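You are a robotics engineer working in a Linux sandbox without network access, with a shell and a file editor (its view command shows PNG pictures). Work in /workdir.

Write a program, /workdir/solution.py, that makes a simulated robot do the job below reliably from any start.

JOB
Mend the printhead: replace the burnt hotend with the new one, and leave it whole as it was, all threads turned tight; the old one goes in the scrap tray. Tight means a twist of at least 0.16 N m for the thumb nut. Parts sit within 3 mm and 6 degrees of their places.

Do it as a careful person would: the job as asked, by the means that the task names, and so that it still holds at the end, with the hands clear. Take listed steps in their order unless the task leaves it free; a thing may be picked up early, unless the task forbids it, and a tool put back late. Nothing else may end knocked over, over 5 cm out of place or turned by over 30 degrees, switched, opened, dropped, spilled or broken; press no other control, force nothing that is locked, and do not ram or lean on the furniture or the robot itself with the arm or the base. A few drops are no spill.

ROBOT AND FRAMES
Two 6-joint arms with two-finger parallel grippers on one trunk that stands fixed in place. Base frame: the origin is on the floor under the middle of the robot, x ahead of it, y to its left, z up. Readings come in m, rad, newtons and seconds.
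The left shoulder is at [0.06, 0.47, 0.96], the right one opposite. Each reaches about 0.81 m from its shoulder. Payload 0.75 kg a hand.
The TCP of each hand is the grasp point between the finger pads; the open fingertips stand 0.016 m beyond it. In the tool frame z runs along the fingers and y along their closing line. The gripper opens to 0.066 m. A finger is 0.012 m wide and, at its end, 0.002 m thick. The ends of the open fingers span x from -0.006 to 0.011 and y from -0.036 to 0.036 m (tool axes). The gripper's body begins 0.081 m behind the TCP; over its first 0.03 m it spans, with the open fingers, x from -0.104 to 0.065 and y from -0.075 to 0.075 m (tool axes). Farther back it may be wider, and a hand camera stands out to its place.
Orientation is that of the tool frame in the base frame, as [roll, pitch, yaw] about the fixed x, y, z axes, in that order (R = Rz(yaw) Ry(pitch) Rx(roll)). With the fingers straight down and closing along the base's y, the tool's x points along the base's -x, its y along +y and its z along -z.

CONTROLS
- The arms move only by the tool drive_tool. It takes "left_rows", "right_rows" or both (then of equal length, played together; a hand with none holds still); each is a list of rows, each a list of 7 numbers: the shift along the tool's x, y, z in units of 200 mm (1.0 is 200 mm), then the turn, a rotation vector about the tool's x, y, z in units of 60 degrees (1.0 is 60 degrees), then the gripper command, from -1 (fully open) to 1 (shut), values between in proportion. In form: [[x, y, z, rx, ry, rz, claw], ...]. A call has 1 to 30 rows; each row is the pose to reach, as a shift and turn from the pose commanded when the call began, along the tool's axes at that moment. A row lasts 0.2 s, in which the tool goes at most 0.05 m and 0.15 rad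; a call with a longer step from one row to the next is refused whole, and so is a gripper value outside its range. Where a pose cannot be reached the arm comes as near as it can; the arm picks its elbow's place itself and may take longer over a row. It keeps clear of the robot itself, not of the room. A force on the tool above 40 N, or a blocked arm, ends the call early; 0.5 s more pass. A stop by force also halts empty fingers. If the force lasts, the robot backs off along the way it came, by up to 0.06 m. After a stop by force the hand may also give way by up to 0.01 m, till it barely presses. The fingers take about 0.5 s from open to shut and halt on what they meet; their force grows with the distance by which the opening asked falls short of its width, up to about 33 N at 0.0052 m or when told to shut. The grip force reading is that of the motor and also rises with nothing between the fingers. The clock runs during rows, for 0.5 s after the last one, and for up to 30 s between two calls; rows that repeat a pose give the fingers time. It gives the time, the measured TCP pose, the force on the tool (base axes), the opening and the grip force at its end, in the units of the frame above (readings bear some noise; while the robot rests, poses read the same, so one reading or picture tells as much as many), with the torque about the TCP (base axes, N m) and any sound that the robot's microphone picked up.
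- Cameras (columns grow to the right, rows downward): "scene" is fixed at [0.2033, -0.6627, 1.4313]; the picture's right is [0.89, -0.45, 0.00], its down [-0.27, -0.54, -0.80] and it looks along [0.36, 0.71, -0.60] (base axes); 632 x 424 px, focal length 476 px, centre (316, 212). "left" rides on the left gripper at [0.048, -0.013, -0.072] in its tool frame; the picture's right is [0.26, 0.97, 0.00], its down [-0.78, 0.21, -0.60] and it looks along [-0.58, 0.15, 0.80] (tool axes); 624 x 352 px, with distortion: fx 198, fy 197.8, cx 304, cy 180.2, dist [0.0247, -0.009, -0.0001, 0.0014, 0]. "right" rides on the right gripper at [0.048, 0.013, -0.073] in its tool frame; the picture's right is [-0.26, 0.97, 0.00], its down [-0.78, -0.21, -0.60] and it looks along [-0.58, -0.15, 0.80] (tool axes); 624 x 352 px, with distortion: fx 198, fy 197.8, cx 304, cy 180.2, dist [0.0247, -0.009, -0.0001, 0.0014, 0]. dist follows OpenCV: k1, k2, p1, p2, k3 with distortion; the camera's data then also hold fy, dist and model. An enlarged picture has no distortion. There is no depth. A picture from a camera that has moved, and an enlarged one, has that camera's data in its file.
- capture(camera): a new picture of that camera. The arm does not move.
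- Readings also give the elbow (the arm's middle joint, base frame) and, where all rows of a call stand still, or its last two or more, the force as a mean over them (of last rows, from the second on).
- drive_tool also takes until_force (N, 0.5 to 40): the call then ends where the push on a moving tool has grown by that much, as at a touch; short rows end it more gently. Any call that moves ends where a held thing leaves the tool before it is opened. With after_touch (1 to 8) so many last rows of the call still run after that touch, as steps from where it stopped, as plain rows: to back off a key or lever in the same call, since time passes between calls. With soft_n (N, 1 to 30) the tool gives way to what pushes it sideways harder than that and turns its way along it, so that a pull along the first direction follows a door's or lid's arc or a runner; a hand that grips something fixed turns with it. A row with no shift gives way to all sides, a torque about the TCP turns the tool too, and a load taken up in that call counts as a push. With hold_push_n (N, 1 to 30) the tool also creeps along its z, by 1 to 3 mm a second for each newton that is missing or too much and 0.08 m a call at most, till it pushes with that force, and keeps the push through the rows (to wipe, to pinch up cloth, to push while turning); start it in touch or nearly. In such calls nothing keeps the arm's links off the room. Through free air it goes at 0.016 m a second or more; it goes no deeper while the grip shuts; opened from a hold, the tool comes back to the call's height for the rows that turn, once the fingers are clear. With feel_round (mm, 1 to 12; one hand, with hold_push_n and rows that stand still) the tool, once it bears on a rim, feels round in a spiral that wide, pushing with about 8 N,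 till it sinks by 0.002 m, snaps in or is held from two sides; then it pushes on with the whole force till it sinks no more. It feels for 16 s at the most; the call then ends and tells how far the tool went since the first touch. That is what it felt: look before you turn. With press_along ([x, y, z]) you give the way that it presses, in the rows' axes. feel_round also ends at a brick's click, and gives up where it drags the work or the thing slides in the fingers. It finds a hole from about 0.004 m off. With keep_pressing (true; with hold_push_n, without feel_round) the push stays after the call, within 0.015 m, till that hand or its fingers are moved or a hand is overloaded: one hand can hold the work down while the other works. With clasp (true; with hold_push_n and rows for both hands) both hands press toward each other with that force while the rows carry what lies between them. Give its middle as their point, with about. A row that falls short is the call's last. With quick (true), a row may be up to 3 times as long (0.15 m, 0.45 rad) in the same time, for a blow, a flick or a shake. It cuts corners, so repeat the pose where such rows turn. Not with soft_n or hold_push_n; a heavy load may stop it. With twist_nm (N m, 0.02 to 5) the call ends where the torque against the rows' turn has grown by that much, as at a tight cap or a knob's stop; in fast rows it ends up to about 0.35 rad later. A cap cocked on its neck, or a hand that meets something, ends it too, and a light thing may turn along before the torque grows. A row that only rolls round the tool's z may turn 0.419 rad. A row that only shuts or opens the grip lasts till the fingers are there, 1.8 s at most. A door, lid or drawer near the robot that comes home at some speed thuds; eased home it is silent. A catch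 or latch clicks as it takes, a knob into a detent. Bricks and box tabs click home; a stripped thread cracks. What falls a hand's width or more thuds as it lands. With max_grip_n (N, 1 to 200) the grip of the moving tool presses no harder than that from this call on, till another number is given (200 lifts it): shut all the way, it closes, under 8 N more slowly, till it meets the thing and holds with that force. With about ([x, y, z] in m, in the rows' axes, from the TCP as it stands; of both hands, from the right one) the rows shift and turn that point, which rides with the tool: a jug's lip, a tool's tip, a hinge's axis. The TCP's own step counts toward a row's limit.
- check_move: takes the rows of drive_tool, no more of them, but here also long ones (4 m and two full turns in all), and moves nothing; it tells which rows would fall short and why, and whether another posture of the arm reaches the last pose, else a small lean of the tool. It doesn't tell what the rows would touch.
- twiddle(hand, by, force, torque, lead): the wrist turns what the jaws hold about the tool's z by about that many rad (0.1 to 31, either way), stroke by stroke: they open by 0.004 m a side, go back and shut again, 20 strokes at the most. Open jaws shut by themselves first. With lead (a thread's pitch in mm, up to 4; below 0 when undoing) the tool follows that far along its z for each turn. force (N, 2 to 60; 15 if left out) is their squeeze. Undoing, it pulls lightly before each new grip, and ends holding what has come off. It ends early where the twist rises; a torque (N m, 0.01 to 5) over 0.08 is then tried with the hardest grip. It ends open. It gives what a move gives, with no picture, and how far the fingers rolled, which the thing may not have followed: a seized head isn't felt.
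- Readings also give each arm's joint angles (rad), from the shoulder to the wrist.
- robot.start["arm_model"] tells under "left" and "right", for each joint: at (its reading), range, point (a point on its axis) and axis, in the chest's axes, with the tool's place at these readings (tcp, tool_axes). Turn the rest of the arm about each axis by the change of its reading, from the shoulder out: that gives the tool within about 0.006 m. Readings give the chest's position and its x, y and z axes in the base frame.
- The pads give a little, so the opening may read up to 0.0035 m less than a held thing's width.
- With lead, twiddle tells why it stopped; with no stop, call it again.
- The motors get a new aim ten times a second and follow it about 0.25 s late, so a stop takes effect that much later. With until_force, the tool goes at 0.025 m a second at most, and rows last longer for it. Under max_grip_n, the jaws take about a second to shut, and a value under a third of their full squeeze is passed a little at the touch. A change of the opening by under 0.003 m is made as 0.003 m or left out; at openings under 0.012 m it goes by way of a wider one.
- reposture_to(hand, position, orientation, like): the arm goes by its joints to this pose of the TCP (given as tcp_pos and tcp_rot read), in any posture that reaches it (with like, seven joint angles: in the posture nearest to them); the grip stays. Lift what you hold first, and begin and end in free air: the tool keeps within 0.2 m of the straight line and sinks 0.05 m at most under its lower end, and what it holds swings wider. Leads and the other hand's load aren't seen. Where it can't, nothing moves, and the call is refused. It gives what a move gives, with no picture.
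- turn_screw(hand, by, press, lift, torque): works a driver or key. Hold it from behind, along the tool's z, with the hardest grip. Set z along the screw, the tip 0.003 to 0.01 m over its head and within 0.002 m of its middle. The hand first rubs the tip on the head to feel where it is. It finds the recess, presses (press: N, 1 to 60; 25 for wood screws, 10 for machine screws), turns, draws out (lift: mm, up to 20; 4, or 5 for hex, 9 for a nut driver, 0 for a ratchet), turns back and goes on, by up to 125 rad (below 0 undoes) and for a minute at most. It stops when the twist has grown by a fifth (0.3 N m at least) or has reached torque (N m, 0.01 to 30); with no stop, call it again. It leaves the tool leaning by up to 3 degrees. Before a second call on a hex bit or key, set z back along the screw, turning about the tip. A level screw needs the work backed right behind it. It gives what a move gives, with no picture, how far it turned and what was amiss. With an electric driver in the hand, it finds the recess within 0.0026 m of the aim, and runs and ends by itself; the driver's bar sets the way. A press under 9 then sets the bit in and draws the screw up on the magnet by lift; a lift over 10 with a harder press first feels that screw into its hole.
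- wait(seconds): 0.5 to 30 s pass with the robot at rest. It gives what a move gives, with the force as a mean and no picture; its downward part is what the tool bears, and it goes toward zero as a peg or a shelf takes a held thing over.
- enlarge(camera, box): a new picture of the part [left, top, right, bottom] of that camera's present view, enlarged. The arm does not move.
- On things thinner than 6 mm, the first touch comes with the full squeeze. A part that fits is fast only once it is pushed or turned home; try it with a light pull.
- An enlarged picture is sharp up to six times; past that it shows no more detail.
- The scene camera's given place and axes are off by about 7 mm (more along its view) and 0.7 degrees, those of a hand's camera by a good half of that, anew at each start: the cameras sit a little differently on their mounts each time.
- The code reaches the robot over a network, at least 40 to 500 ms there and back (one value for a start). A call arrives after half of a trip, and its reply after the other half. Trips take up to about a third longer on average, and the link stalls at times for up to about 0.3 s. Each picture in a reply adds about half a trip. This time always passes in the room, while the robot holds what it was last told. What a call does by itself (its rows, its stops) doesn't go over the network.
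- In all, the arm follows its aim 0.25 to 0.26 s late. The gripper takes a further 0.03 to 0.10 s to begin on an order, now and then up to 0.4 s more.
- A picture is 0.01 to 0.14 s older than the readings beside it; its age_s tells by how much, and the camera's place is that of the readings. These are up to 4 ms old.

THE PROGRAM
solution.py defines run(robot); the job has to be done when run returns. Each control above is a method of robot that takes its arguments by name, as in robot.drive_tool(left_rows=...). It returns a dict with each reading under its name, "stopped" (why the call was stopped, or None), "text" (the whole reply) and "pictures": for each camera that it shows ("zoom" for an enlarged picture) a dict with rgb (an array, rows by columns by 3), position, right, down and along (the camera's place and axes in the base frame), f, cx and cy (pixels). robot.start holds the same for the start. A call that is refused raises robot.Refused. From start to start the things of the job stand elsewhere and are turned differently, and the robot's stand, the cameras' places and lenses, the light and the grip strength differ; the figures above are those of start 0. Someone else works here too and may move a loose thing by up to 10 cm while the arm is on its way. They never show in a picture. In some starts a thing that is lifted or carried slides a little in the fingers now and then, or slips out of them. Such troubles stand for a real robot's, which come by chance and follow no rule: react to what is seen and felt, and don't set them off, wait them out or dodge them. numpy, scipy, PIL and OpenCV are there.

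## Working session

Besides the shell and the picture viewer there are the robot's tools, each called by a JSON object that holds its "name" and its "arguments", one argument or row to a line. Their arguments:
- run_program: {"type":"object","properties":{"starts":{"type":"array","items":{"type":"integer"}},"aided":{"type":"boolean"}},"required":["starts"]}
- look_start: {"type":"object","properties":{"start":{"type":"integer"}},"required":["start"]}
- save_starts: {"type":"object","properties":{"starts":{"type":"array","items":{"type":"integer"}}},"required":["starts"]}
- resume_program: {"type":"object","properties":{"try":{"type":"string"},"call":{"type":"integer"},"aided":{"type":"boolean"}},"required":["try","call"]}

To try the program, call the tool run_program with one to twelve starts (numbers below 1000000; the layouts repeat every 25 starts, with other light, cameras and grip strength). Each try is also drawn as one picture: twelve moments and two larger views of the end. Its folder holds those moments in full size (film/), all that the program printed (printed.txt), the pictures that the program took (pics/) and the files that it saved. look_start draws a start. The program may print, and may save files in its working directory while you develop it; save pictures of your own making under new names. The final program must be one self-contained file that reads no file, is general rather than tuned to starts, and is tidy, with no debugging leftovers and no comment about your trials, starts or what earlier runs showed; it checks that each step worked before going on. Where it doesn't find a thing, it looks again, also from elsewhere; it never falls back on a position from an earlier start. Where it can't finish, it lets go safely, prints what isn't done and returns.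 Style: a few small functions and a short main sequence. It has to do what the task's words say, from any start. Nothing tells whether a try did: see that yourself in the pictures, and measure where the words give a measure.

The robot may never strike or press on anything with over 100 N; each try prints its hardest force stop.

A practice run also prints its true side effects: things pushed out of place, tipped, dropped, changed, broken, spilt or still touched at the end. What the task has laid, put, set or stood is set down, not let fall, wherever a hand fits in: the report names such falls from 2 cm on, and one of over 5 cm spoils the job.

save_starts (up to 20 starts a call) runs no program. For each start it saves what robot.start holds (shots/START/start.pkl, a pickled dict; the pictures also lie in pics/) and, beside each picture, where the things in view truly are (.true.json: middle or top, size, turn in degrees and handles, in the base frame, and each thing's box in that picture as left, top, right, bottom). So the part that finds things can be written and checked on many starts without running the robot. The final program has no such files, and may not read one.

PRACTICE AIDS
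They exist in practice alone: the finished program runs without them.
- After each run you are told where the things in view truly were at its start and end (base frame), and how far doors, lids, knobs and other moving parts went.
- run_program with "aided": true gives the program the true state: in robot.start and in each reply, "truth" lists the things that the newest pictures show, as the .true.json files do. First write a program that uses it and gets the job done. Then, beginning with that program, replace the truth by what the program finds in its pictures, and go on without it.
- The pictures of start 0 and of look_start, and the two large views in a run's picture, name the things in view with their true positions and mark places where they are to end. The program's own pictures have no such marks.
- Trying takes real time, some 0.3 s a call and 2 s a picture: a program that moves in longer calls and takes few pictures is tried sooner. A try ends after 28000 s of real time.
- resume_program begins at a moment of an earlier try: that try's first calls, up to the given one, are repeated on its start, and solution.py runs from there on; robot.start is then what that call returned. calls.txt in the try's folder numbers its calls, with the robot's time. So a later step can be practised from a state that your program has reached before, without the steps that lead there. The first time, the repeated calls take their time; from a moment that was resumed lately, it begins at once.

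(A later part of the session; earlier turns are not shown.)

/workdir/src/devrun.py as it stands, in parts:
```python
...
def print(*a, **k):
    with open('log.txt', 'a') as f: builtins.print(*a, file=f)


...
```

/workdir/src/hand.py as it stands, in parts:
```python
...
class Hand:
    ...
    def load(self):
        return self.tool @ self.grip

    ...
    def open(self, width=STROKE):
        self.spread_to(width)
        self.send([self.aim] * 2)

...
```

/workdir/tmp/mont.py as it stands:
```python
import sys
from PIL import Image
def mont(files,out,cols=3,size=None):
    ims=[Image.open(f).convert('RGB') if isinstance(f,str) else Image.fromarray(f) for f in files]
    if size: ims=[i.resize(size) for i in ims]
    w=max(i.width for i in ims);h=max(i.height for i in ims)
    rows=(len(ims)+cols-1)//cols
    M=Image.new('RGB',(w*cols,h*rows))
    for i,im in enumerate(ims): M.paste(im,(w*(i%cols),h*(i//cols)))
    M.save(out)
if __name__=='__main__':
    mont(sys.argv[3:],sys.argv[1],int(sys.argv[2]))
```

```bash
cd /workdir; grep -B1 -A3 "dip.*guard" runs/027_start10/log.txt | grep "on stand" | sed 's/  */ /g'; echo; grep -B1 -A3 "dip.*guard" runs/027_start9/log.txt | grep "on stand"| sed 's/  */ /g'; tail -42 runs/027_start6/log.txt | grep -v "^ *\(File\|~\|\^\)" | head -24 | cut -c1-170;  tail -32 runs/027_start7/log.txt | grep -v "^ *\(File\|~\|\^\)" | head -18| cut -c1-170
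```

```text
 on stand [-0.58 -0.51 25.76 -0.06 -0.09 -0.04] F [-2.1, 0.7, -1.8]
 on stand [-0.46 -0.81 26.04 -0.12 0.1 0.03] F [3.5, -1.3, -0.9]
 on stand [ 0.17 0.63 27.96 -0.05 -0. -0.13] F [-2.7, 1.0, -1.3]
 on stand [-1.56 1.12 29.1 -0.13 -0.08 -0.17] F [-3.5, 0.4, -1.0]
 on stand [-0.36 -0.83 17.35 -0.7 0.34 0.01] F [-4.9, 2.0, 5.0]
 on stand [-2.87 -2.1 27.33 -0.49 0.17 0.02] F [-1.6, 0.4, -1.9]
 on stand [-0.17 -0.48 16.93 -0.71 -0.01 -0.02] F [-5.7, 2.8, 5.9]
 on stand [-0.48 -0.5 16.89 -0.59 -0.33 0.48] F [-3.1, 1.3, 5.2]
 on stand [-0.34 -0.36 16.23 -0.91 -0.06 0.24] F [-3.7, 1.7, 4.1]
 on stand [-0.1 -0.64 16.83 -0.22 -0.07 0.16] F [-4.9, 1.1, 3.6]
 on stand [-0.17 -0.47 16.66 -0.89 -0.14 0.53] F [-4.9, 1.8, 5.3]
 on stand [-0.61 -0.64 17.05 -0.42 -0.42 0.46] F [-1.9, 0.3, 6.9]
 on stand [-0.35 -0.46 16.82 -0.45 -0.38 0.32] F [-2.8, 2.0, 6.3]
 on stand [-1.44 -0.71 17.35 0.21 -0.04 0.21] F [-11.0, 3.8, 7.4]
 on stand [-0.42 -0.24 16.81 -0.04 0.39 -0.09] F [-1.8, 0.1, 5.3]
 on stand [-0.3 -0.32 16.27 -0.7 0.13 0.16] F [-1.7, 1.3, 6.1]
 on stand [-0.42 -0.35 16.68 -0.41 -0.4 0.43] F [-3.9, 1.8, 5.6]
 on stand [-0.2 1.92 28.27 0.52 -0.16 -0.12] F [-0.7, 0.4, -1.4]

 on stand [ 0.31 1.2 25.17 0.19 0.13 -0.09] F [4.3, -0.7, -0.6]
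 on stand [ 0.47 -0.15 16.67 -0.42 -0.5 -0.13] F [-7.5, 2.2, 5.9]
 on stand [ 1.97 0.68 26.71 -0.36 -0.07 -0.01] F [10.1, -3.0, -0.5]
 on stand [ 0.36 -0.02 16.75 -0.09 0.02 0.16] F [-3.2, 1.6, 3.9]
 on stand [-0.15 -0.32 16.9 0.04 0.03 0.21] F [1.0, -0.8, 5.5]
 on stand [ 0.3 -0.24 17.07 0.11 -0.16 0.21] F [-4.9, 1.9, 3.7]
 on stand [-0.02 -0.34 17.14 0.25 -0.33 0.34] F [5.9, -1.7, 5.1]
 on stand [ 0.63 -0.98 17.49 -0.01 -0.01 0.34] F [-6.6, 1.3, 5.2]
 on stand [ 0.14 -0.24 16.76 -0.09 -0.01 -0.04] F [-1.9, 1.3, 5.8]
 on stand [ 0.2 -0.23 16.76 -0.06 -0.09 -0.15] F [-2.7, 0.0, 5.2]
 on stand [ 1.14 -2.24 24.57 -0.19 -0. -0.35] F [3.5, -0.8, -1.0]
 on stand [-1.79 2.93 29.38 0.41 0.1 -0.12] F [5.1, -0.6, -0.4]
 on stand [-0.34 2.48 29.43 0.25 0.22 -0.2 ] F [-1.9, 1.0, -0.9]
 on stand [ 0.28 -1.7 28.13 -0.06 -0.04 -0.08] F [-0.3, 0.2, -0.7]
  load 140 thumb nut 0.99 [ 0.01  0.01 -0.09] [ 0.05  0.04 -0.01] open 0.0223
  match 141 stand 0.98 [ 0.72 -0.03  0.29] [-0.01 -0.17 -0.01] f=388
    on stand [-0.61  1.44 20.08  0.26 -0.15 -0.19] F [-5.8, 1.2, -2.3]
  dip 150 thumb nut before [ 0.21 -0.5 ] h 4.4 after [ 1.8  -0.15] [-0.08  0.48 -5.92] dq [ 0.4 23.3  2.3 -5.3 -9.2  3.6] excess 3
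> sight call 150 t=289.9 left
  load 151 thumb nut 1.00 [ 0.12 -0.07  0.16] [ 0.01  0.47 -0.  ] open 0.0223
  match 152 stand 0.97 [0.12 0.34 0.05] [-0.04 -0.02  0.15] f=372
    on stand [-0.31  0.32  3.9   0.07 -0.23 -0.03] F [3.3, 0.7, 1.9]
> set_down call 155 t=296.4 left
  load 157 thumb nut 1.00 [1.8  0.21 0.21] [-0.06 17.41 -0.03] open 0.0223
  match 161 thumb nut 0.53 [-6.45 -1.6  -1.56] [ 0.03  0.53 -0.3 ] f=906
  match 161 thumb nut 0.54 [-8.43  1.88 -1.5 ] [ 0.05  0.41 -0.16] f=906
  match 161 thumb nut 0.54 [-6.2  -2.13 -0.67] [0.01 0.13 0.42] f=906
> recover call 161 t=306.2 left
> recover call 164 t=312.9 right
Trying again: the thumb nut is not where it was.
  survey 168 thumb nut [array([502., 449., 749.])]
  match 169 thumb nut 0.98 [-0.06 -0.07  0.42] [-0.33 -0.98 -1.04] f=906
  recognise 169 thumb nut [502. 449. 749.] True 41 [([0.45, 0.422, 0.747], 4), ([0.512, 0.437, 0.75], 40)]
> pick_up call 169 t=319.8 left fan guard
  match 171 stand 0.31 [-0.11 -0.59  0.83] [-0.05 -0.04 -0.02] f=341
  match 171 stand 0.36 [-8.49 -8.59 -1.52] [-0.14  0.36 -2.88] f=341
  match 171 stand 0.55 [-16.78  29.7    0.87] [ 0.34 -0.18 -5.27] f=341
Traceback (most recent call last):
> sight call 187 t=376.3 left
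  load 188 thumb nut 1.00 [-0.09  0.03 -0.08] [ 0.05  0.35 -0.01] open 0.0223
  match 189 stand 0.94 [-0.65  0.4  -0.64] [0.1  0.09 0.41] f=368
    on stand [-0.7  -0.95  3.3  -0.93 -0.35 -0.61] F [-10.5, 2.9, 4.4]
> set_down call 191 t=381.0 left
  load 193 thumb nut 1.00 [ 0.08 -0.07 -0.15] [-0.01 -0.06  0.  ] open 0.0223
  match 197 thumb nut 1.00 [ 0.08 -0.4  -0.45] [ 0.01  0.04 -0.02] f=903
> pick_up call 197 t=390.9 left fan guard
  match 199 stand 0.19 [-2.05  3.51 -0.69] [0.19 0.41 0.33] f=334
  match 199 stand 0.21 [6.65 5.73 2.06] [-0.06 -0.41  2.48] f=334
  match 199 stand 0.42 [42.96  0.79  3.92] [-0.21 -0.69 13.52] f=334
Traceback (most recent call last):
```

```bash
cd /workdir; grep -E "^(15[0-7]) " runs/027_start6/moves.txt | cut -c1-130; grep -E "^(18[7-9]|19[0-3]) " runs/027_start7/moves.txt | cut -c1-130;  grep -E "^(17[0-7]) " runs/027_start9/moves.txt | cut -c1-130; python3 - <<'E'
import pickle
for s,a,b in((6,150,158),(7,187,194),(9,170,177)):
    for n,name,k,r in pickle.load(open(f'runs/027_start{s}/log.pkl','rb'))[a-1:b]:
        t=[(x['centre'],x['tilt']) for x in r['truth'] if 'stand' in x['name']]
        print(s,n,name,r.get('left_tcp_pos'),r.get('left_wrist_force'),t)
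E
```

```text
153 l 2 0 go [  0 -25 -13   1  38  -1] short [ -2 -24  -3   2  -1   2] mm [ -4.3   1.1 -11.2] sag [  3 -14   1  -8  -4   5] play [
154 l 3 0 go [ -2 -41 -14   2  27   1] short [  0 -25 -10  -3   1   4] mm [ -6.    1.8 -13.3] sag [  3 -14   1  -8  -4   5] play [
155 l 2 1 go [-55 -47  -2  -3  49 -54] short [-1  4 -4  1 -1  2] mm [-1.1  0.3  0.9] sag [  3 -14   1  -8  -4   5] play [ 2 19  5 
156 l 7 1 go [-196  248  -59  -12 -224 -177] short [-3  0 11 -1 -1  2] mm [ 3.9 -1.9  2.4] sag [  3 -12   0  -7  -4   6] play [ 2 
190 l 2 0 go [  0 -18 -15   0  34  -1] short [ 0 -7  1  0  3  1] mm [-0.2 -0.  -3.6] sag [ 0 -8 -9 -4  5  1] play [ 2 24 10  3  6 
191 l 1 1 go [-20  -1 -69   0  69 -22] short [-1  2  9 -2 -7  3] mm [ 1.1 -1.4  3.6] sag [ 0 -8 -9 -4  5  1] play [ 2 24 10  3  6 
192 l 8 1 go [ 155 -125  594  -15 -481  192] short [ 0  4 -3  4  3 -6] mm [0.4 0.4 1. ] sag [-1 -7 -3 -4  1  2] play [ 3 23  9  3 
173 l 2 0 go [  0 -22 -14   1  36  -2] short [ -3 -23  -4  -8  -2  -1] mm [ -5.5  -1.5 -11.6] sag [ 14 -20   7  14   8   9] play [
174 l 3 0 go [ -3 -38 -15  -8  24  -3] short [ -3 -30  -1   2  -1  -4] mm [ -4.2   0.3 -14.2] sag [ 14 -20   7  14   8   9] play [
175 l 2 1 go [ -43   54 -170    1  113  -49] short [  0 -18  13  -1  -8   0] mm [ 0.3 -0.4 -5.3] sag [ 14 -20   7  14   8   9] pla
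176 l 2 1 go [  43  -93  200   -6 -164   72] short [ 4  8 -2  3  2 -1] mm [1.4 2.3 3.3] sag [ 14 -29  14  13   4   9] play [ 1 19 
6 150 drive_tool [0.4677, 0.3274, 0.842] [3.3, 0.7, 1.9] [([0.493, 0.304, 0.782], 0)]
6 151 enlarge None None [([0.493, 0.304, 0.782], 0)]
6 152 enlarge None None [([0.493, 0.304, 0.782], 0)]
6 153 drive_tool [0.4639, 0.3283, 0.8448] [4.2, -2.7, -10.9] [([0.488, 0.306, 0.784], 1)]
6 154 drive_tool [0.4621, 0.3289, 0.8528] [1.0, -1.1, -12.9] [([0.485, 0.31, 0.79], 5)]
6 155 drive_tool [0.464, 0.353, 0.8744] [1.7, -1.1, 0.3] [([0.477, 0.34, 0.787], 4)]
6 156 drive_tool [0.5167, 0.4318, 0.7832] [8.4, -0.4, 1.9] [([0.476, 0.342, 0.788], 4)]
6 157 enlarge None None [([0.476, 0.342, 0.788], 4)]
6 158 drive_tool [0.5161, 0.4321, 0.7684] [1.7, 3.4, 12.3] [([0.482, 0.344, 0.789], 10)]
7 187 drive_tool [0.5628, 0.3373, 0.8392] [-10.5, 2.9, 4.4] [([0.575, 0.308, 0.782], 0)]
7 188 enlarge None None [([0.575, 0.308, 0.782], 0)]
7 189 enlarge None None [([0.575, 0.308, 0.782], 0)]
7 190 drive_tool [0.5629, 0.3374, 0.8494] [11.2, -2.9, -0.3] [([0.572, 0.309, 0.782], 0)]
7 191 drive_tool [0.5727, 0.3449, 0.8731] [-1.8, 1.2, -0.2] [([0.572, 0.309, 0.782], 0)]
7 192 drive_tool [0.4651, 0.3034, 0.78] [1.9, -0.6, -0.1] [([0.572, 0.309, 0.782], 0)]
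7 193 enlarge None None [([0.572, 0.309, 0.782], 0)]
7 194 drive_tool [0.4663, 0.303, 0.7596] [1.4, -0.2, 1.7] [([0.572, 0.309, 0.782], 0)]
9 170 drive_tool [0.5034, 0.327, 0.8415] [-3.5, 1.1, 2.5] [([0.505, 0.292, 0.782], 0)]
9 171 enlarge None None [([0.505, 0.292, 0.782], 0)]
9 172 enlarge None None [([0.505, 0.292, 0.782], 0)]
9 173 drive_tool [0.4984, 0.3253, 0.8436] [5.9, -3.7, -11.1] [([0.501, 0.292, 0.784], 2)]
9 174 drive_tool [0.4998, 0.3269, 0.851] [7.5, -2.3, -9.2] [([0.502, 0.297, 0.79], 5)]
9 175 drive_tool [0.5318, 0.3379, 0.866] [3.7, -1.1, -1.7] [([0.524, 0.313, 0.782], 0)]
9 176 drive_tool [0.5059, 0.3281, 0.8593] [3.9, -2.0, 0.6] [([0.524, 0.313, 0.782], 0)]
9 177 enlarge None None [([0.524, 0.313, 0.782], 0)]
```

```bash
cd /workdir; python3 - <<'E'
import pickle,glob
for d in sorted(glob.glob('runs/02[35]_start*')):
    log=pickle.load(open(d+'/log.pkl','rb'))
    for word in('pop','snap'):
        i=next((i for i,l in enumerate(log) if 'heard: '+word in l[3]['text']),None)
        if i is None: continue
        out=[]
        for n,name,k,r in log[i-3:i+1]:
            if name=='drive_tool':
                t=[(x['centre'][2],x['tilt']) for x in r['truth'] if 'stand' in x['name']]
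                out.append(f"{len(k['left_rows'])}r z{r['left_tcp_pos'][2]*1e3:.1f} F{r['left_wrist_force'][2]} {t}")
        print(d[5:],word,*out,sep=' | ')
E
```

```text
023_start1 | pop | 5r z796.6 F-0.3 [(0.782, 0)] | 5r z798.3 F-0.4 [(0.782, 0)] | 2r z798.3 F2.2 [(0.782, 0)] | 7r z814.6 F-1.8 [(0.782, 0)]
023_start1 | snap | 5r z798.1 F3.5 [(0.782, 0)] | 6r z796.7 F18.0 [(0.782, 0)]
023_start4 | pop | 5r z796.9 F-1.1 [(0.782, 0)] | 5r z796.7 F-0.2 [(0.782, 0)] | 2r z796.8 F0.1 [(0.782, 0)] | 7r z812.4 F-1.9 [(0.782, 0)]
023_start4 | snap | 5r z799.2 F3.8 [(0.782, 0)] | 6r z799.1 F13.8 [(0.782, 0)] | 2r z798.2 F-5.2 [(0.782, 0)]
023_start8 | pop | 5r z795.2 F-0.4 [(0.782, 0)] | 5r z796.1 F0.6 [(0.782, 0)] | 2r z796.0 F-0.1 [(0.782, 0)] | 7r z811.8 F-1.4 [(0.782, 0)]
023_start8 | snap | 5r z797.2 F5.3 [(0.782, 0)] | 6r z797.0 F19.6 [(0.782, 0)] | 2r z797.2 F2.4 [(0.782, 0)] | 6r z796.0 F24.7 [(0.782, 0)]
025_start2 | pop | 6r z797.2 F-2.1 [(0.782, 0)] | 2r z797.4 F0.7 [(0.782, 0)] | 7r z812.4 F-1.8 [(0.782, 0)]
025_start2 | snap | 5r z799.6 F7.2 [(0.782, 0)] | 10r z799.0 F-4.4 [(0.782, 0)]
025_start3 | pop | 5r z796.5 F-0.6 [(0.782, 0)] | 5r z796.0 F-0.5 [(0.782, 0)] | 2r z795.8 F0.5 [(0.782, 0)] | 7r z811.8 F-1.7 [(0.782, 0)]
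025_start3 | snap | 5r z797.2 F4.0 [(0.782, 0)] | 10r z795.9 F-0.8 [(0.782, 0)]
025_start4 | pop | 5r z795.7 F-0.2 [(0.782, 0)] | 5r z796.4 F-1.5 [(0.782, 0)] | 2r z796.3 F0.6 [(0.782, 0)] | 7r z812.8 F-2.4 [(0.782, 0)]
025_start4 | snap | 6r z799.7 F1.1 [(0.782, 0)] | 10r z799.8 F-0.2 [(0.782, 0)] | 10r z799.4 F-6.4 [(0.783, 0)]
025_start5 | pop | 7r z797.0 F-1.5 [(0.782, 0)] | 5r z796.3 F-0.4 [(0.782, 0)] | 5r z794.9 F0.2 [(0.782, 0)] | 2r z795.8 F0.3 [(0.782, 0)]
025_start5 | snap | 5r z798.3 F-0.5 [(0.782, 0)] | 10r z797.3 F-5.1 [(0.782, 0)]
025_start6 | pop | 5r z797.5 F-1.7 [(0.782, 0)] | 5r z797.7 F-1.1 [(0.782, 0)] | 2r z797.7 F-0.6 [(0.782, 0)] | 7r z812.9 F-1.4 [(0.782, 0)]
025_start6 | snap | 5r z808.1 F-1.5 [(0.782, 0)] | 5r z809.8 F-0.9 [(0.782, 0)] | 9r z807.4 F7.0 [(0.782, 0)] | 3r z799.6 F4.3 [(0.782, 0)]
025_start7 | pop | 5r z800.6 F-0.4 [(0.782, 0)] | 5r z793.9 F-1.8 [(0.782, 0)] | 2r z794.1 F0.3 [(0.782, 0)] | 7r z813.3 F-0.1 [(0.782, 0)]
025_start7 | snap | 6r z798.7 F5.1 [(0.782, 0)] | 10r z798.7 F2.3 [(0.782, 0)] | 10r z798.8 F-0.8 [(0.782, 0)] | 10r z797.5 F-3.1 [(0.782, 0)]
025_start8 | pop | 5r z795.8 F-1.9 [(0.782, 0)] | 5r z796.8 F-1.9 [(0.782, 0)] | 2r z796.9 F0.4 [(0.782, 0)] | 7r z813.7 F-0.3 [(0.782, 0)]
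025_start8 | snap | 5r z797.7 F-0.7 [(0.782, 0)] | 10r z797.5 F-0.6 [(0.782, 0)] | 10r z797.7 F-0.9 [(0.782, 0)] | 10r z797.1 F-5.5 [(0.783, 0)]
025_start9 | pop | 7r z796.2 F-0.4 [(0.782, 0)] | 2r z796.3 F-0.1 [(0.782, 0)] | 7r z811.6 F-2.2 [(0.782, 0)]
025_start9 | snap | 5r z796.3 F4.7 [(0.782, 0)] | 10r z796.4 F0.2 [(0.782, 0)] | 10r z796.4 F1.7 [(0.782, 0)] | 10r z795.0 F-0.8 [(0.782, 0)]
```

```bash
cd /workdir; grep -E "^(13[5-9]|14[0-9]|15[01]|31[7-9]|32[0-9]|33[0-9]|34[01]) " runs/027_start10/moves.txt | sed 's/ l / /' | cut -c1-150; python3 - <<'E'
import re,glob,numpy as np
for pat in('runs/025_start[2-5]','runs/027_start*'):
    R=[]
    for f in glob.glob(pat+'/moves.txt'):
        for l in open(f):
            p=l.split()
            if p[1]=='l' and p[2]=='1' and p[3]=='1':
                v=[np.array(x.split(),float) for x in re.findall(r'\[(.*?)\]',l)]
                if np.abs(v[0]).max()<30: R.append(np.r_[v[0],v[1],v[2]])
    R=np.array(R); print(pat,len(R),'mm std',R[:,12:].std(0).round(2))
    for j in range(6):
        m=R[:,j]!=0
        print(j,'moved n',m.sum(),'short*dir mean',(R[m,6+j]*np.sign(R[m,j])).mean().round(1),'std',R[m,6+j].std().round(1),'| resting std',R[~m,6+j].std().round(1))
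E
```

```text
137 2 0 go [  0 -20 -15   0  35   0] short [-3 -4  9  1 -5 -1] mm [ 0.7 -1.6  0.3] sag [  3 -12   2  -3  -4   2] play [ 2 21  8  5  8  4]
138 1 1 go [  11   30 -124    0   94   12] short [-1  2 -4  1 -1 -1] mm [-1.1  0.2  0. ] sag [  3 -12   2  -3  -4   2] play [ 2 21  8  5  8  4]
139 2 1 go [ -14  -39  150    1 -133  -12] short [ 0 -6  8 -5  0  7] mm [ 1.7 -1.6 -0.7] sag [  3 -11   0  -3  -4   1] play [ 1 22  8  5  8  4]
142 1 1 go [-2  0  2  0  0  7] short [ 1  1 -1  3 -3 -1] mm [-0.4  1.2  0.2] sag [  3 -14   5  -5  -4   4] play [ 1 23  9  4  8  2]
143 1 1 go [  2   0  15   0 -23   0] short [-1  0 -4 -1  1  0] mm [-1.2  0.  -1.3] sag [  3 -14   5  -5  -4   4] play [ 1 23  9  4  8  2]
144 1 1 go [-1  0 -4  0  0  0] short [-1  1  0  0 -1 -1] mm [-0.4 -0.6  0.4] sag [  3 -14   3  -5  -4   4] play [ 1 23  8  4  8  2]
145 1 1 go [-1  0 -1  0  0  0] short [-2  1  0  1  2 -2] mm [ 0.2 -1.   0.2] sag [  3 -14   3  -5  -4   4] play [ 2 23  8  4  8  2]
146 1 1 go [-2  0  2  0  0  0] short [ 1  0 -6  1  0  1] mm [-1.7  1.4 -1.7] sag [  2 -14   3  -5  -4   4] play [ 3 23  8  4  8  2]
147 1 1 go [ 2  0 -6  0  0  0] short [-1  0  0 -1  5 -2] mm [ 0.7 -1.   0.1] sag [  2 -14   1  -5  -4   4] play [ 2 23  6  4  8  2]
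148 1 1 go [-1  0  4  0  0  0] short [ 1  0  3 -2 -6  4] mm [-0.4 -0.1  0.8] sag [  2 -14   1  -5  -4   4] play [ 2 23  6  4  8  2]
149 1 1 go [ 0  0 -2  0  0  0] short [-1  0 11  1 -6 -2] mm [ 2.2 -1.2  3. ] sag [  2 -14   2  -5  -4   4] play [ 2 23  7  4  8  2]
150 1 1 go [-1  0  6  0  0  0] short [ 1  0 -6  3 -1 -6] mm [-2.   1.8 -1.7] sag [  1 -14   6  -5  -4   4] play [ 2 23  4  4  8  2]
320 1 1 go [  0 -12  -1   0   0   0] short [-1 10 -8  2  5 -2] mm [-0.2  0.2  3. ] sag [  1 -17   7  -4  -3   2] play [ 3 22  7  2  9  4]
321 1 1 go [ 1  0 -4  0  0  0] short [ 0  0 -3  1  1  0] mm [-0.6  0.3 -0.8] sag [  1 -13   4  -4  -3   2] play [ 3 19  9  2  9  4]
322 1 1 go [ 0  0 -2  0  0  0] short [ 1  0 -2  0  6  0] mm [ 0.8  0.2 -0.7] sag [  1 -13   3  -4  -3   2] play [ 3 19 10  2  9  4]
323 1 1 go [1 0 3 0 0 0] short [-1  1  5  1 -8 -3] mm [-0.  -0.5  1.8] sag [  1 -13   2  -4  -3   2] play [ 3 19 10  2  9  4]
324 1 1 go [-1  0 -1  0  0  0] short [-1 -1  2  4  0 -7] mm [ 0.7 -0.2  0.3] sag [  0 -13   4  -4  -3   2] play [ 3 19 12  2  9  4]
325 1 1 go [ 0  0  3  0  0 -9] short [  0   1 -11   0   1  -3] mm [-3.1  1.1 -2.6] sag [  0 -13   5  -4  -3   2] play [ 3 19 11  2  9  4]
326 1 1 go [  0   0 -10   0   0   0] short [ 1  0 -1  1  0  0] mm [-0.1  0.7 -0.2] sag [  0 -13   1  -4  -3   1] play [ 3 19  8  2  9  5]
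327 1 1 go [ 1  0 -1  0  0  0] short [-2  0  3  3  2 -2] mm [ 1.4 -0.8  1.1] sag [  0 -13   0  -4  -3   1] play [ 3 19  8  2  9  5]
328 1 1 go [0 0 5 0 0 0] short [ 1  0 -8  4  2 -2] mm [-1.7  1.8 -2.2] sag [ -1 -13   2  -4  -3   1] play [ 3 19  7  2  9  5]
332 1 1 go [ 2 -9 -4  0  0  0] short [-1 -7 12  3 -4  1] mm [ 2.2 -0.8  0.1] sag [ -1 -13  -2  -4  -3   1] play [ 2 19  5  2  9  5]
333 1 1 go [0 0 9 0 0 0] short [ 0  0 -3  2  1 -3] mm [-0.6  0.4 -0.6] sag [ -1 -15   3  -4  -3   1] play [ 2 21  4  2  9  5]
334 1 1 go [ 0  0 -2  0  0  0] short [ 0 -1  5 -1 -3  0] mm [ 0.7 -0.4  1. ] sag [ -1 -15   2  -4  -3   1] play [ 2 21  4  2  9  5]
335 1 1 go [0 0 2 0 0 0] short [ 1  1 -1 -2 -2  1] mm [-0.7  0.2  0.1] sag [ -1 -15   4  -4  -3   1] play [ 2 21  4  2  9  5]
336 1 1 go [ 0  0 -3  0  0  0] short [ 0  0  2  2 -5 -1] mm [-0.1  0.7  0.5] sag [ -1 -15   3  -4  -3   1] play [ 2 21  4  2  9  5]
337 1 1 go [ 1  0 -2  0  0  0] short [ 1  0 -1  0 -1  0] mm [-0.2  0.6 -0.2] sag [ -1 -15   4  -4  -3   1] play [ 2 21  4  2  9  5]
338 1 1 go [ 1  0 -1  0  0  0] short [ 1  0  4  1 -3  0] mm [0.7 0.3 1.1] sag [  0 -15   4  -4  -3   1] play [ 2 21  4  2  9  5]
339 1 1 go [1 0 1 0 0 0] short [ 1  2 -6  3  3 -1] mm [-0.6  1.4 -0.6] sag [  0 -15   5  -4  -3   1] play [ 3 21  4  2  9  5]
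340 1 1 go [ 2  0 -4  0  0  0] short [-2  0 -1  2 -1 -1] mm [-0.8 -0.5 -0.5] sag [  0 -15   3  -4  -3   1] play [ 3 21  4  2  9  5]
runs/025_start[2-5] 440 mm std [0.98 0.94 1.68]
0 moved n 317 short*dir mean 0.2 std 1.8 | resting std 1.0
1 moved n 389 short*dir mean 0.3 std 3.1 | resting std 2.3
2 moved n 412 short*dir mean -0.8 std 4.6 | resting std 2.7
3 moved n 48 short*dir mean 2.4 std 4.3 | resting std 2.5
4 moved n 101 short*dir mean -0.2 std 4.8 | resting std 3.5
5 moved n 53 short*dir mean 1.8 std 6.2 | resting std 3.6
runs/027_start* 420 mm std [1.1  0.77 1.28]
0 moved n 309 short*dir mean -0.1 std 1.5 | resting std 1.0
1 moved n 142 short*dir mean 0.2 std 3.5 | resting std 0.8
2 moved n 378 short*dir mean -0.8 std 4.6 | resting std 2.3
3 moved n 13 short*dir mean 2.5 std 3.7 | resting std 1.9
4 moved n 42 short*dir mean 1.7 std 4.6 | resting std 3.7
5 moved n 61 short*dir mean 0.6 std 3.9 | resting std 2.5
```

```bash
cd /workdir; sed -n 1,32p runs/027_start9/log.txt | cut -c1-170; python3 - <<'E'
import pickle
for n,name,k,r in pickle.load(open(f'runs/027_start9/log.pkl','rb'))[17:25]:
    t=[(x['centre'],x['yaw']) for x in r['truth'] if 'stand' in x['name'] or 'nut' in x['name']]
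    print(n,name,r.get('left_tcp_pos'),r.get('left_wrist_force'),r.get('left_wrist_torque'),r.get('left_opening'),t)
E
awk '/=== 7/,/=== 9/' runs/025_start6/log.txt | cut -c1-170 | head -50; grep -B12 -A8 "Trying again: stopped" runs/025_start6/log.txt | cut -c1-170
```

```text
  survey 4 stand [array([493., 249., 796.])]
  recognise 5 stand [493. 249. 796.] False False [([0.507, 0.298, 0.782], 0)]
  survey 7 stand [array([472., 269., 796.])]
  match 8 stand 0.86 [-0.04 -0.    3.03] [-1.16 -0.12  0.04] f=296
  recognise 8 stand [472. 269. 796.] True 0 [([0.507, 0.298, 0.782], 0)]
  match 10 stand 0.95 [-0.91 -0.99  0.12] [ 0.04 -0.03 -0.18] f=438
  match 12 stand 0.97 [ 0.3   0.53 -0.23] [-0.07  0.2  -0.11] f=426
> pick_up call 12 t=29.1 left thumb nut
  match 14 stand 0.96 [ 0.11  0.09 -0.37] [ 0.01 -0.05 -0.14] f=300
  match 16 stand 0.97 [ 0.11  0.08 -0.05] [-0.05 -0.02 -0.02] f=276
> undo call 18 t=38.7 left thumb nut
  # 22 ['stopped in row 5 (left hand): the held thing left the tool; the commanded pose is now the measured one']
> recover call 22 t=48.1 left
> recover call 24 t=52.0 right
Trying again: stopped in row 5 (left hand): the held thing left the tool; the commanded pose is now the measured one.
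> pick_up call 26 t=54.5 left thumb nut
  match 29 stand 0.96 [-1.95 -2.48  0.03] [ 0.2   0.09 -1.59] f=309
  match 31 stand 0.97 [-0.32 -0.07  0.03] [-0.01  0.01 -0.35] f=288
> undo call 40 t=81.8 left thumb nut
  match 69 stand 0.88 [ 3.48 -4.23 -0.36] [-0.21 -0.09  0.11] f=384
  load 70 thumb nut 1.00 [4.37 0.08 0.92] [-0.   -0.47  0.  ] open 0.0221
> set_down call 70 t=167.3 left
  load 72 thumb nut 1.00 [0.03 0.02 0.24] [-0.    0.42  0.  ] open 0.0221
  match 76 thumb nut 1.00 [-0.08 -0.32 -0.29] [ 0.01  0.05 -0.07] f=904
> pick_up call 76 t=181.5 left thumb nut
  match 78 stand 0.95 [ 1.8  -3.35  0.27] [-0.05  0.01 -0.05] f=390
  match 80 stand 0.95 [-0.45 -0.33 -0.15] [ 0.04  0.11 -0.  ] f=360
> undo call 83 t=194.2 left thumb nut
  match 104 stand 0.96 [-0.61  0.28 -0.43] [0.09 0.02 0.12] f=384
  load 105 thumb nut 0.93 [-0.24 -0.    0.32] [0.02 1.06 0.  ] open 0.0221
> drill 0 105
> sight call 106 t=267.6 left
18 drive_tool [0.5175, 0.278, 0.8354] [-3.2, 0.5, -1.6] [-0.06, -0.12, 0.0] 0.0479 [([0.507, 0.298, 0.782], -127.0), ([0.517, 0.278, 0.821], -127.0), ([0.509, 0.334, 0.821], -127.0)]
19 drive_tool [0.5181, 0.279, 0.8364] [-0.7, 0.9, -0.3] [0.03, 0.23, 0.01] 0.034 [([0.507, 0.298, 0.782], -127.0), ([0.517, 0.278, 0.821], -127.0), ([0.509, 0.334, 0.821], -127.0)]
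20 drive_tool [0.5169, 0.2795, 0.8354] [-7.4, 2.5, -1.9] [-0.11, -0.25, 0.04] 0.034 [([0.507, 0.298, 0.782], -127.0), ([0.517, 0.278, 0.821], -127.0), ([0.509, 0.334, 0.821], -127.0)]
21 drive_tool [0.5216, 0.2757, 0.8399] [1.1, -0.8, -0.3] [-0.12, -0.25, 0.0] 0.034 [([0.507, 0.298, 0.782], -127.0), ([0.517, 0.278, 0.821], -127.0), ([0.509, 0.334, 0.821], -127.0)]
22 drive_tool [0.5259, 0.2845, 0.8399] [2.8, -1.1, 1.3] [0.1, 0.25, 0.03] 0.0 [([0.505, 0.295, 0.782], -129.0), ([0.514, 0.275, 0.821], -118.0), ([0.508, 0.331, 0.821], -129.0)]
23 drive_tool [0.5303, 0.2919, 0.8781] [2.9, -1.5, -0.7] [0.02, -0.05, -0.02] 0.0 [([0.505, 0.295, 0.782], -129.0), ([0.514, 0.275, 0.821], -118.0), ([0.508, 0.331, 0.821], -129.0)]
24 drive_tool [0.5303, 0.2921, 0.8783] [3.4, -1.8, -0.9] [0.01, -0.01, 0.02] 0.066 [([0.505, 0.295, 0.782], -129.0), ([0.514, 0.275, 0.821], -118.0), ([0.508, 0.331, 0.821], -129.0)]
25 drive_tool [0.5303, 0.2922, 0.8784] [3.6, -1.1, -1.7] [0.01, -0.05, -0.02] 0.066 [([0.505, 0.295, 0.782], -129.0), ([0.514, 0.275, 0.821], -118.0), ([0.508, 0.331, 0.821], -129.0)]
=== 7 take_off burnt hotend
> pick_up call 190 t=381.4 left burnt hotend
  match 192 stand 0.94 [-0.57 -0.48 -0.7 ] [-0.06  0.08 -0.07] f=331
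  match 194 stand 0.93 [-0.56 -0.59 -0.35] [-0.01 -0.03 -0.07] f=246
  match 203 stand 0.93 [0.26 0.29 0.21] [-0.03 -0.06 -0.06] f=271
  load 204 burnt hotend 0.94 [ 0.15 -0.02  1.73] [ 0.3  -0.29  0.18] open 0.0229
> set_down call 204 t=400.7 left
  load 206 burnt hotend 0.95 [ 0.07 -0.04 -0.01] [ 0.21  0.31 -0.06] open 0.0229
  match 210 burnt hotend 0.90 [ 2.28 -0.8   1.12] [-0.14 -0.32 -0.27] f=607
    burnt hotend at [487.87  49.37 759.55] -127.3 | true ([0.499, 0.053, 0.76], 37.0, 90)
== checkpoint 8 call 210 time 413.5 cpu 25 23:17:10
=== 8 scrap burnt hotend
  survey 213 scrap tray [array([ 661., -346.,  766.])]
  match 214 scrap tray 1.00 [0.02 0.04 1.54] [ 0.   -0.15  0.03] f=497
  recognise 214 scrap tray [ 661. -346.  766.] True 0 [(None, None), ([0.651, -0.333, 0.763], 0)]
  survey 216 burnt hotend [array([382., 120., 756.]), array([434.,  20., 764.]), array([500.,  34., 764.]), array([470., 197., 756.]), array([537., 162., 756.])]
  match 217 burnt hotend 0.91 [-0.99 -1.01 -6.34] [-0.57  0.54 -0.18] f=898
  recognise 217 burnt hotend [500.  34. 764.] True 0 [([0.499, 0.053, 0.76], 90)]
> pick_up call 217 t=426.3 right burnt hotend
  match 219 burnt hotend 0.00 [0. 0. 0.] [0. 0. 0.] f=586
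  match 219 burnt hotend 0.00 [1.4  6.28 5.9 ] [ 0.45 -0.41  0.79] f=586
  match 219 burnt hotend 0.04 [-8.5  36.88  5.74] [ 0.42 -0.39  6.47] f=586
> recover call 219 t=434.7 left
> recover call 221 t=439.1 right
Trying again: the burnt hotend is not where it was.
  survey 227 scrap tray [array([ 664., -345.,  766.])]
  match 228 scrap tray 0.98 [0.04 0.07 2.79] [-0.01 -0.2   0.04] f=515
  recognise 228 scrap tray [ 664. -345.  766.] True 0 [(None, None), ([0.651, -0.333, 0.763], 0)]
  survey 230 burnt hotend [array([384.,  95., 756.]), array([ 677., -281.,  764.]), array([553., -47., 764.]), array([474., 196., 756.]), array([541., 162., 756.]), array
  match 231 burnt hotend 0.93 [-1.47 -0.42 -6.22] [-0.41  0.6  -0.15] f=907
  recognise 231 burnt hotend [553. -47. 764.] True 0 [([0.552, -0.032, 0.76], 90)]
> pick_up call 231 t=455.4 right burnt hotend
  match 233 burnt hotend 0.88 [-3.63 -3.51 -5.81] [-0.28  0.25  0.18] f=592
  match 235 burnt hotend 0.89 [-0.37  0.05 -0.53] [ 0.03 -0.02  0.06] f=566
  load 244 burnt hotend 0.89 [3.88 0.24 3.67] [-0.39  0.23  0.21] open 0.0227
> set_down call 244 t=481.0 right
  load 246 burnt hotend 0.91 [-0.04  0.05  0.09] [-0.11  0.01 -0.07] open 0.0227
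  match 250 burnt hotend 0.92 [ 0.04 -0.06 -3.7 ] [-0.11  0.31  2.15] f=563
  match 251 scrap tray 0.52 [5.78 0.85 0.62] [-0.08 -0.3  -0.37] f=330
  match 251 scrap tray 0.77 [11.81  0.81  0.52] [-0.05 -0.22 -0.39] f=330
    burnt hotend at [ 646.38 -356.04  763.85] -88.1 | true ([0.644, -0.336, 0.764], -157.0, 90)
== checkpoint 9 call 252 time 498.8 cpu 43 23:18:58
=== 9 put_on new hotend
> pick_up call 252 t=498.8 left new hotend
  match 254 new hotend 0.93 [-2.25 -3.36 -0.34] [-0.39  0.16 -0.61] f=698
  match 256 new hotend 0.94 [-0.12 -0.19 -0.34] [-0.03  0.06 -0.07] f=710
  load 265 new hotend 0.88 [-8.52  0.29 -3.16] [-2.06 -1.42 -5.27] open 0.0491
> set_down call 265 t=528.0 left
  load 267 new hotend 0.91 [0.04 0.   0.02] [-0.08  0.09 -0.22] open 0.0491
  match 271 new hotend 0.93 [-1.59  1.41  0.96] [-0.32  0.42  1.04] f=722
> pick_up call 271 t=539.6 left new hotend
  match 274 new hotend 0.89 [ 6.66 -1.09  0.46] [-0.24 -0.75  0.37] f=590
  # 275 ['stopped in row 4 (left hand): the force on the tool passed its limit at 40 N (the readings are from after the stop); the commanded pose is now the measured one'
> recover call 275 t=548.9 left
> recover call 276 t=550.0 right
Trying again: stopped in row 4 (left hand): the force on the tool passed its limit at 40 N (the readings are from after the stop); the commanded pose is now the measured 
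> pick_up call 278 t=552.4 left new hotend
  match 281 new hotend 0.90 [-2.1   0.58 -0.96] [ 0.06  0.42 -0.1 ] f=519
  match 283 new hotend 0.87 [-0.5   0.49 -0.29] [-0.03  0.15  0.01] f=483
  load 295 new hotend 0.77 [-9.84  1.29 -3.64] [-3.68 22.26 -2.08] open 0.0229
> set_down call 295 t=590.9 left
  load 297 new hotend 0.79 [-0.14 -0.07  0.21] [ 0.11 -0.02  0.11] open 0.0229
  match 301 new hotend 0.85 [-10.62   1.4   -4.16] [ 0.91  0.58 -1.76] f=552
> pick_up call 301 t=604.2 left new hotend
```

```bash
cd /workdir; grep -E "^(1[7-9]|2[0-2]) " runs/027_start9/moves.txt | cut -c1-150; python3 tmp/sf.py 025_start6 3 256 265 271 274 281 283 295 301 303; awk '/call 301/,/=== 10/' runs/025_start6/log.txt | cut -c1-150 | head -12
```

```text
17 l 1 1 go [ 2 -7  3  0  0  0] short [ 1 -6  2  1  0 -2] mm [ 0.2  0.7 -2.5] sag [ -1 -14  -1   1  -1   0] play [ 2 16 13  5  4  2]
18 l 2 1 go [  0  10  21   5 -40  -2] short [ 1 -5  8 -2 -9  0] mm [0.4 0.1 0. ] sag [ -1 -16   0   1  -1   0] play [ 2 18 13  5  4  2]
20 l 1 1 go [3 2 1 0 0 0] short [ 3  1 -2  1 -1  7] mm [-0.2  1.7  0. ] sag [  0 -18   3   0  -5   1] play [ 2 17 16  4  7  2]
21 l 1 1 go [ 3  2 -3  0  0 10] short [ 0  1 15  0  0  6] mm [ 4.8 -2.2  4.5] sag [  1 -18   2   0  -5   1] play [ 3 17 15  4  7  2]
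> pick_up call 301 t=604.2 left new hotend
  match 304 new hotend 0.86 [-4.69  1.3   0.9 ] [ 0.38  0.52 -0.6 ] f=567
  match 306 new hotend 0.82 [-0.89 -0.1   0.13] [-0.05  0.01 -0.11] f=516
  load 314 new hotend 0.89 [-0.94  0.37  0.59] [-0.15  0.58 -0.04] open 0.0229
> seat call 314 t=628.3 left new hotend
> sight call 316 t=639.2 left
  load 317 new hotend 0.92 [ 0.07  0.02 -0.09] [-0.02 -0.14  0.02] open 0.0229
  match 318 stand 0.92 [6.49 0.76 0.86] [-0.07 -0.75  0.09] f=355
    on stand [ 0.6  -4.36 76.39 -0.74 -0.21 -0.32] F [0.1, 0.4, -3.1]
> sight call 319 t=643.0 left
  load 320 new hotend 0.90 [-0.07 -0.01  0.12] [-0.04 -0.03  0.05] open 0.0229
  match 321 stand 0.93 [ 0.32 -0.49 -0.69] [-0.05 -0.11 -0.02] f=266Traceback (most recent call last):
  File "/workdir/tmp/sf.py", line 44, in <module>
    show(a[0],[int(x) for x in a[2:]],int(a[1]),1.5 if '-b' in sys.argv else 1,'-p' in sys.argv)
    ~~~~^^^^^^^^^^^^^^^^^^^^^^^^^^^^^^^^^^^^^^^^^^^^^^^^^^^^^^^^^^^^^^^^^^^^^^^^^^^^^^^^^^^^^^^^
  File "/workdir/tmp/sf.py", line 38, in show
    pic=picof(run,fs[0])
                  ~~^^^
IndexError: list index out of range
```

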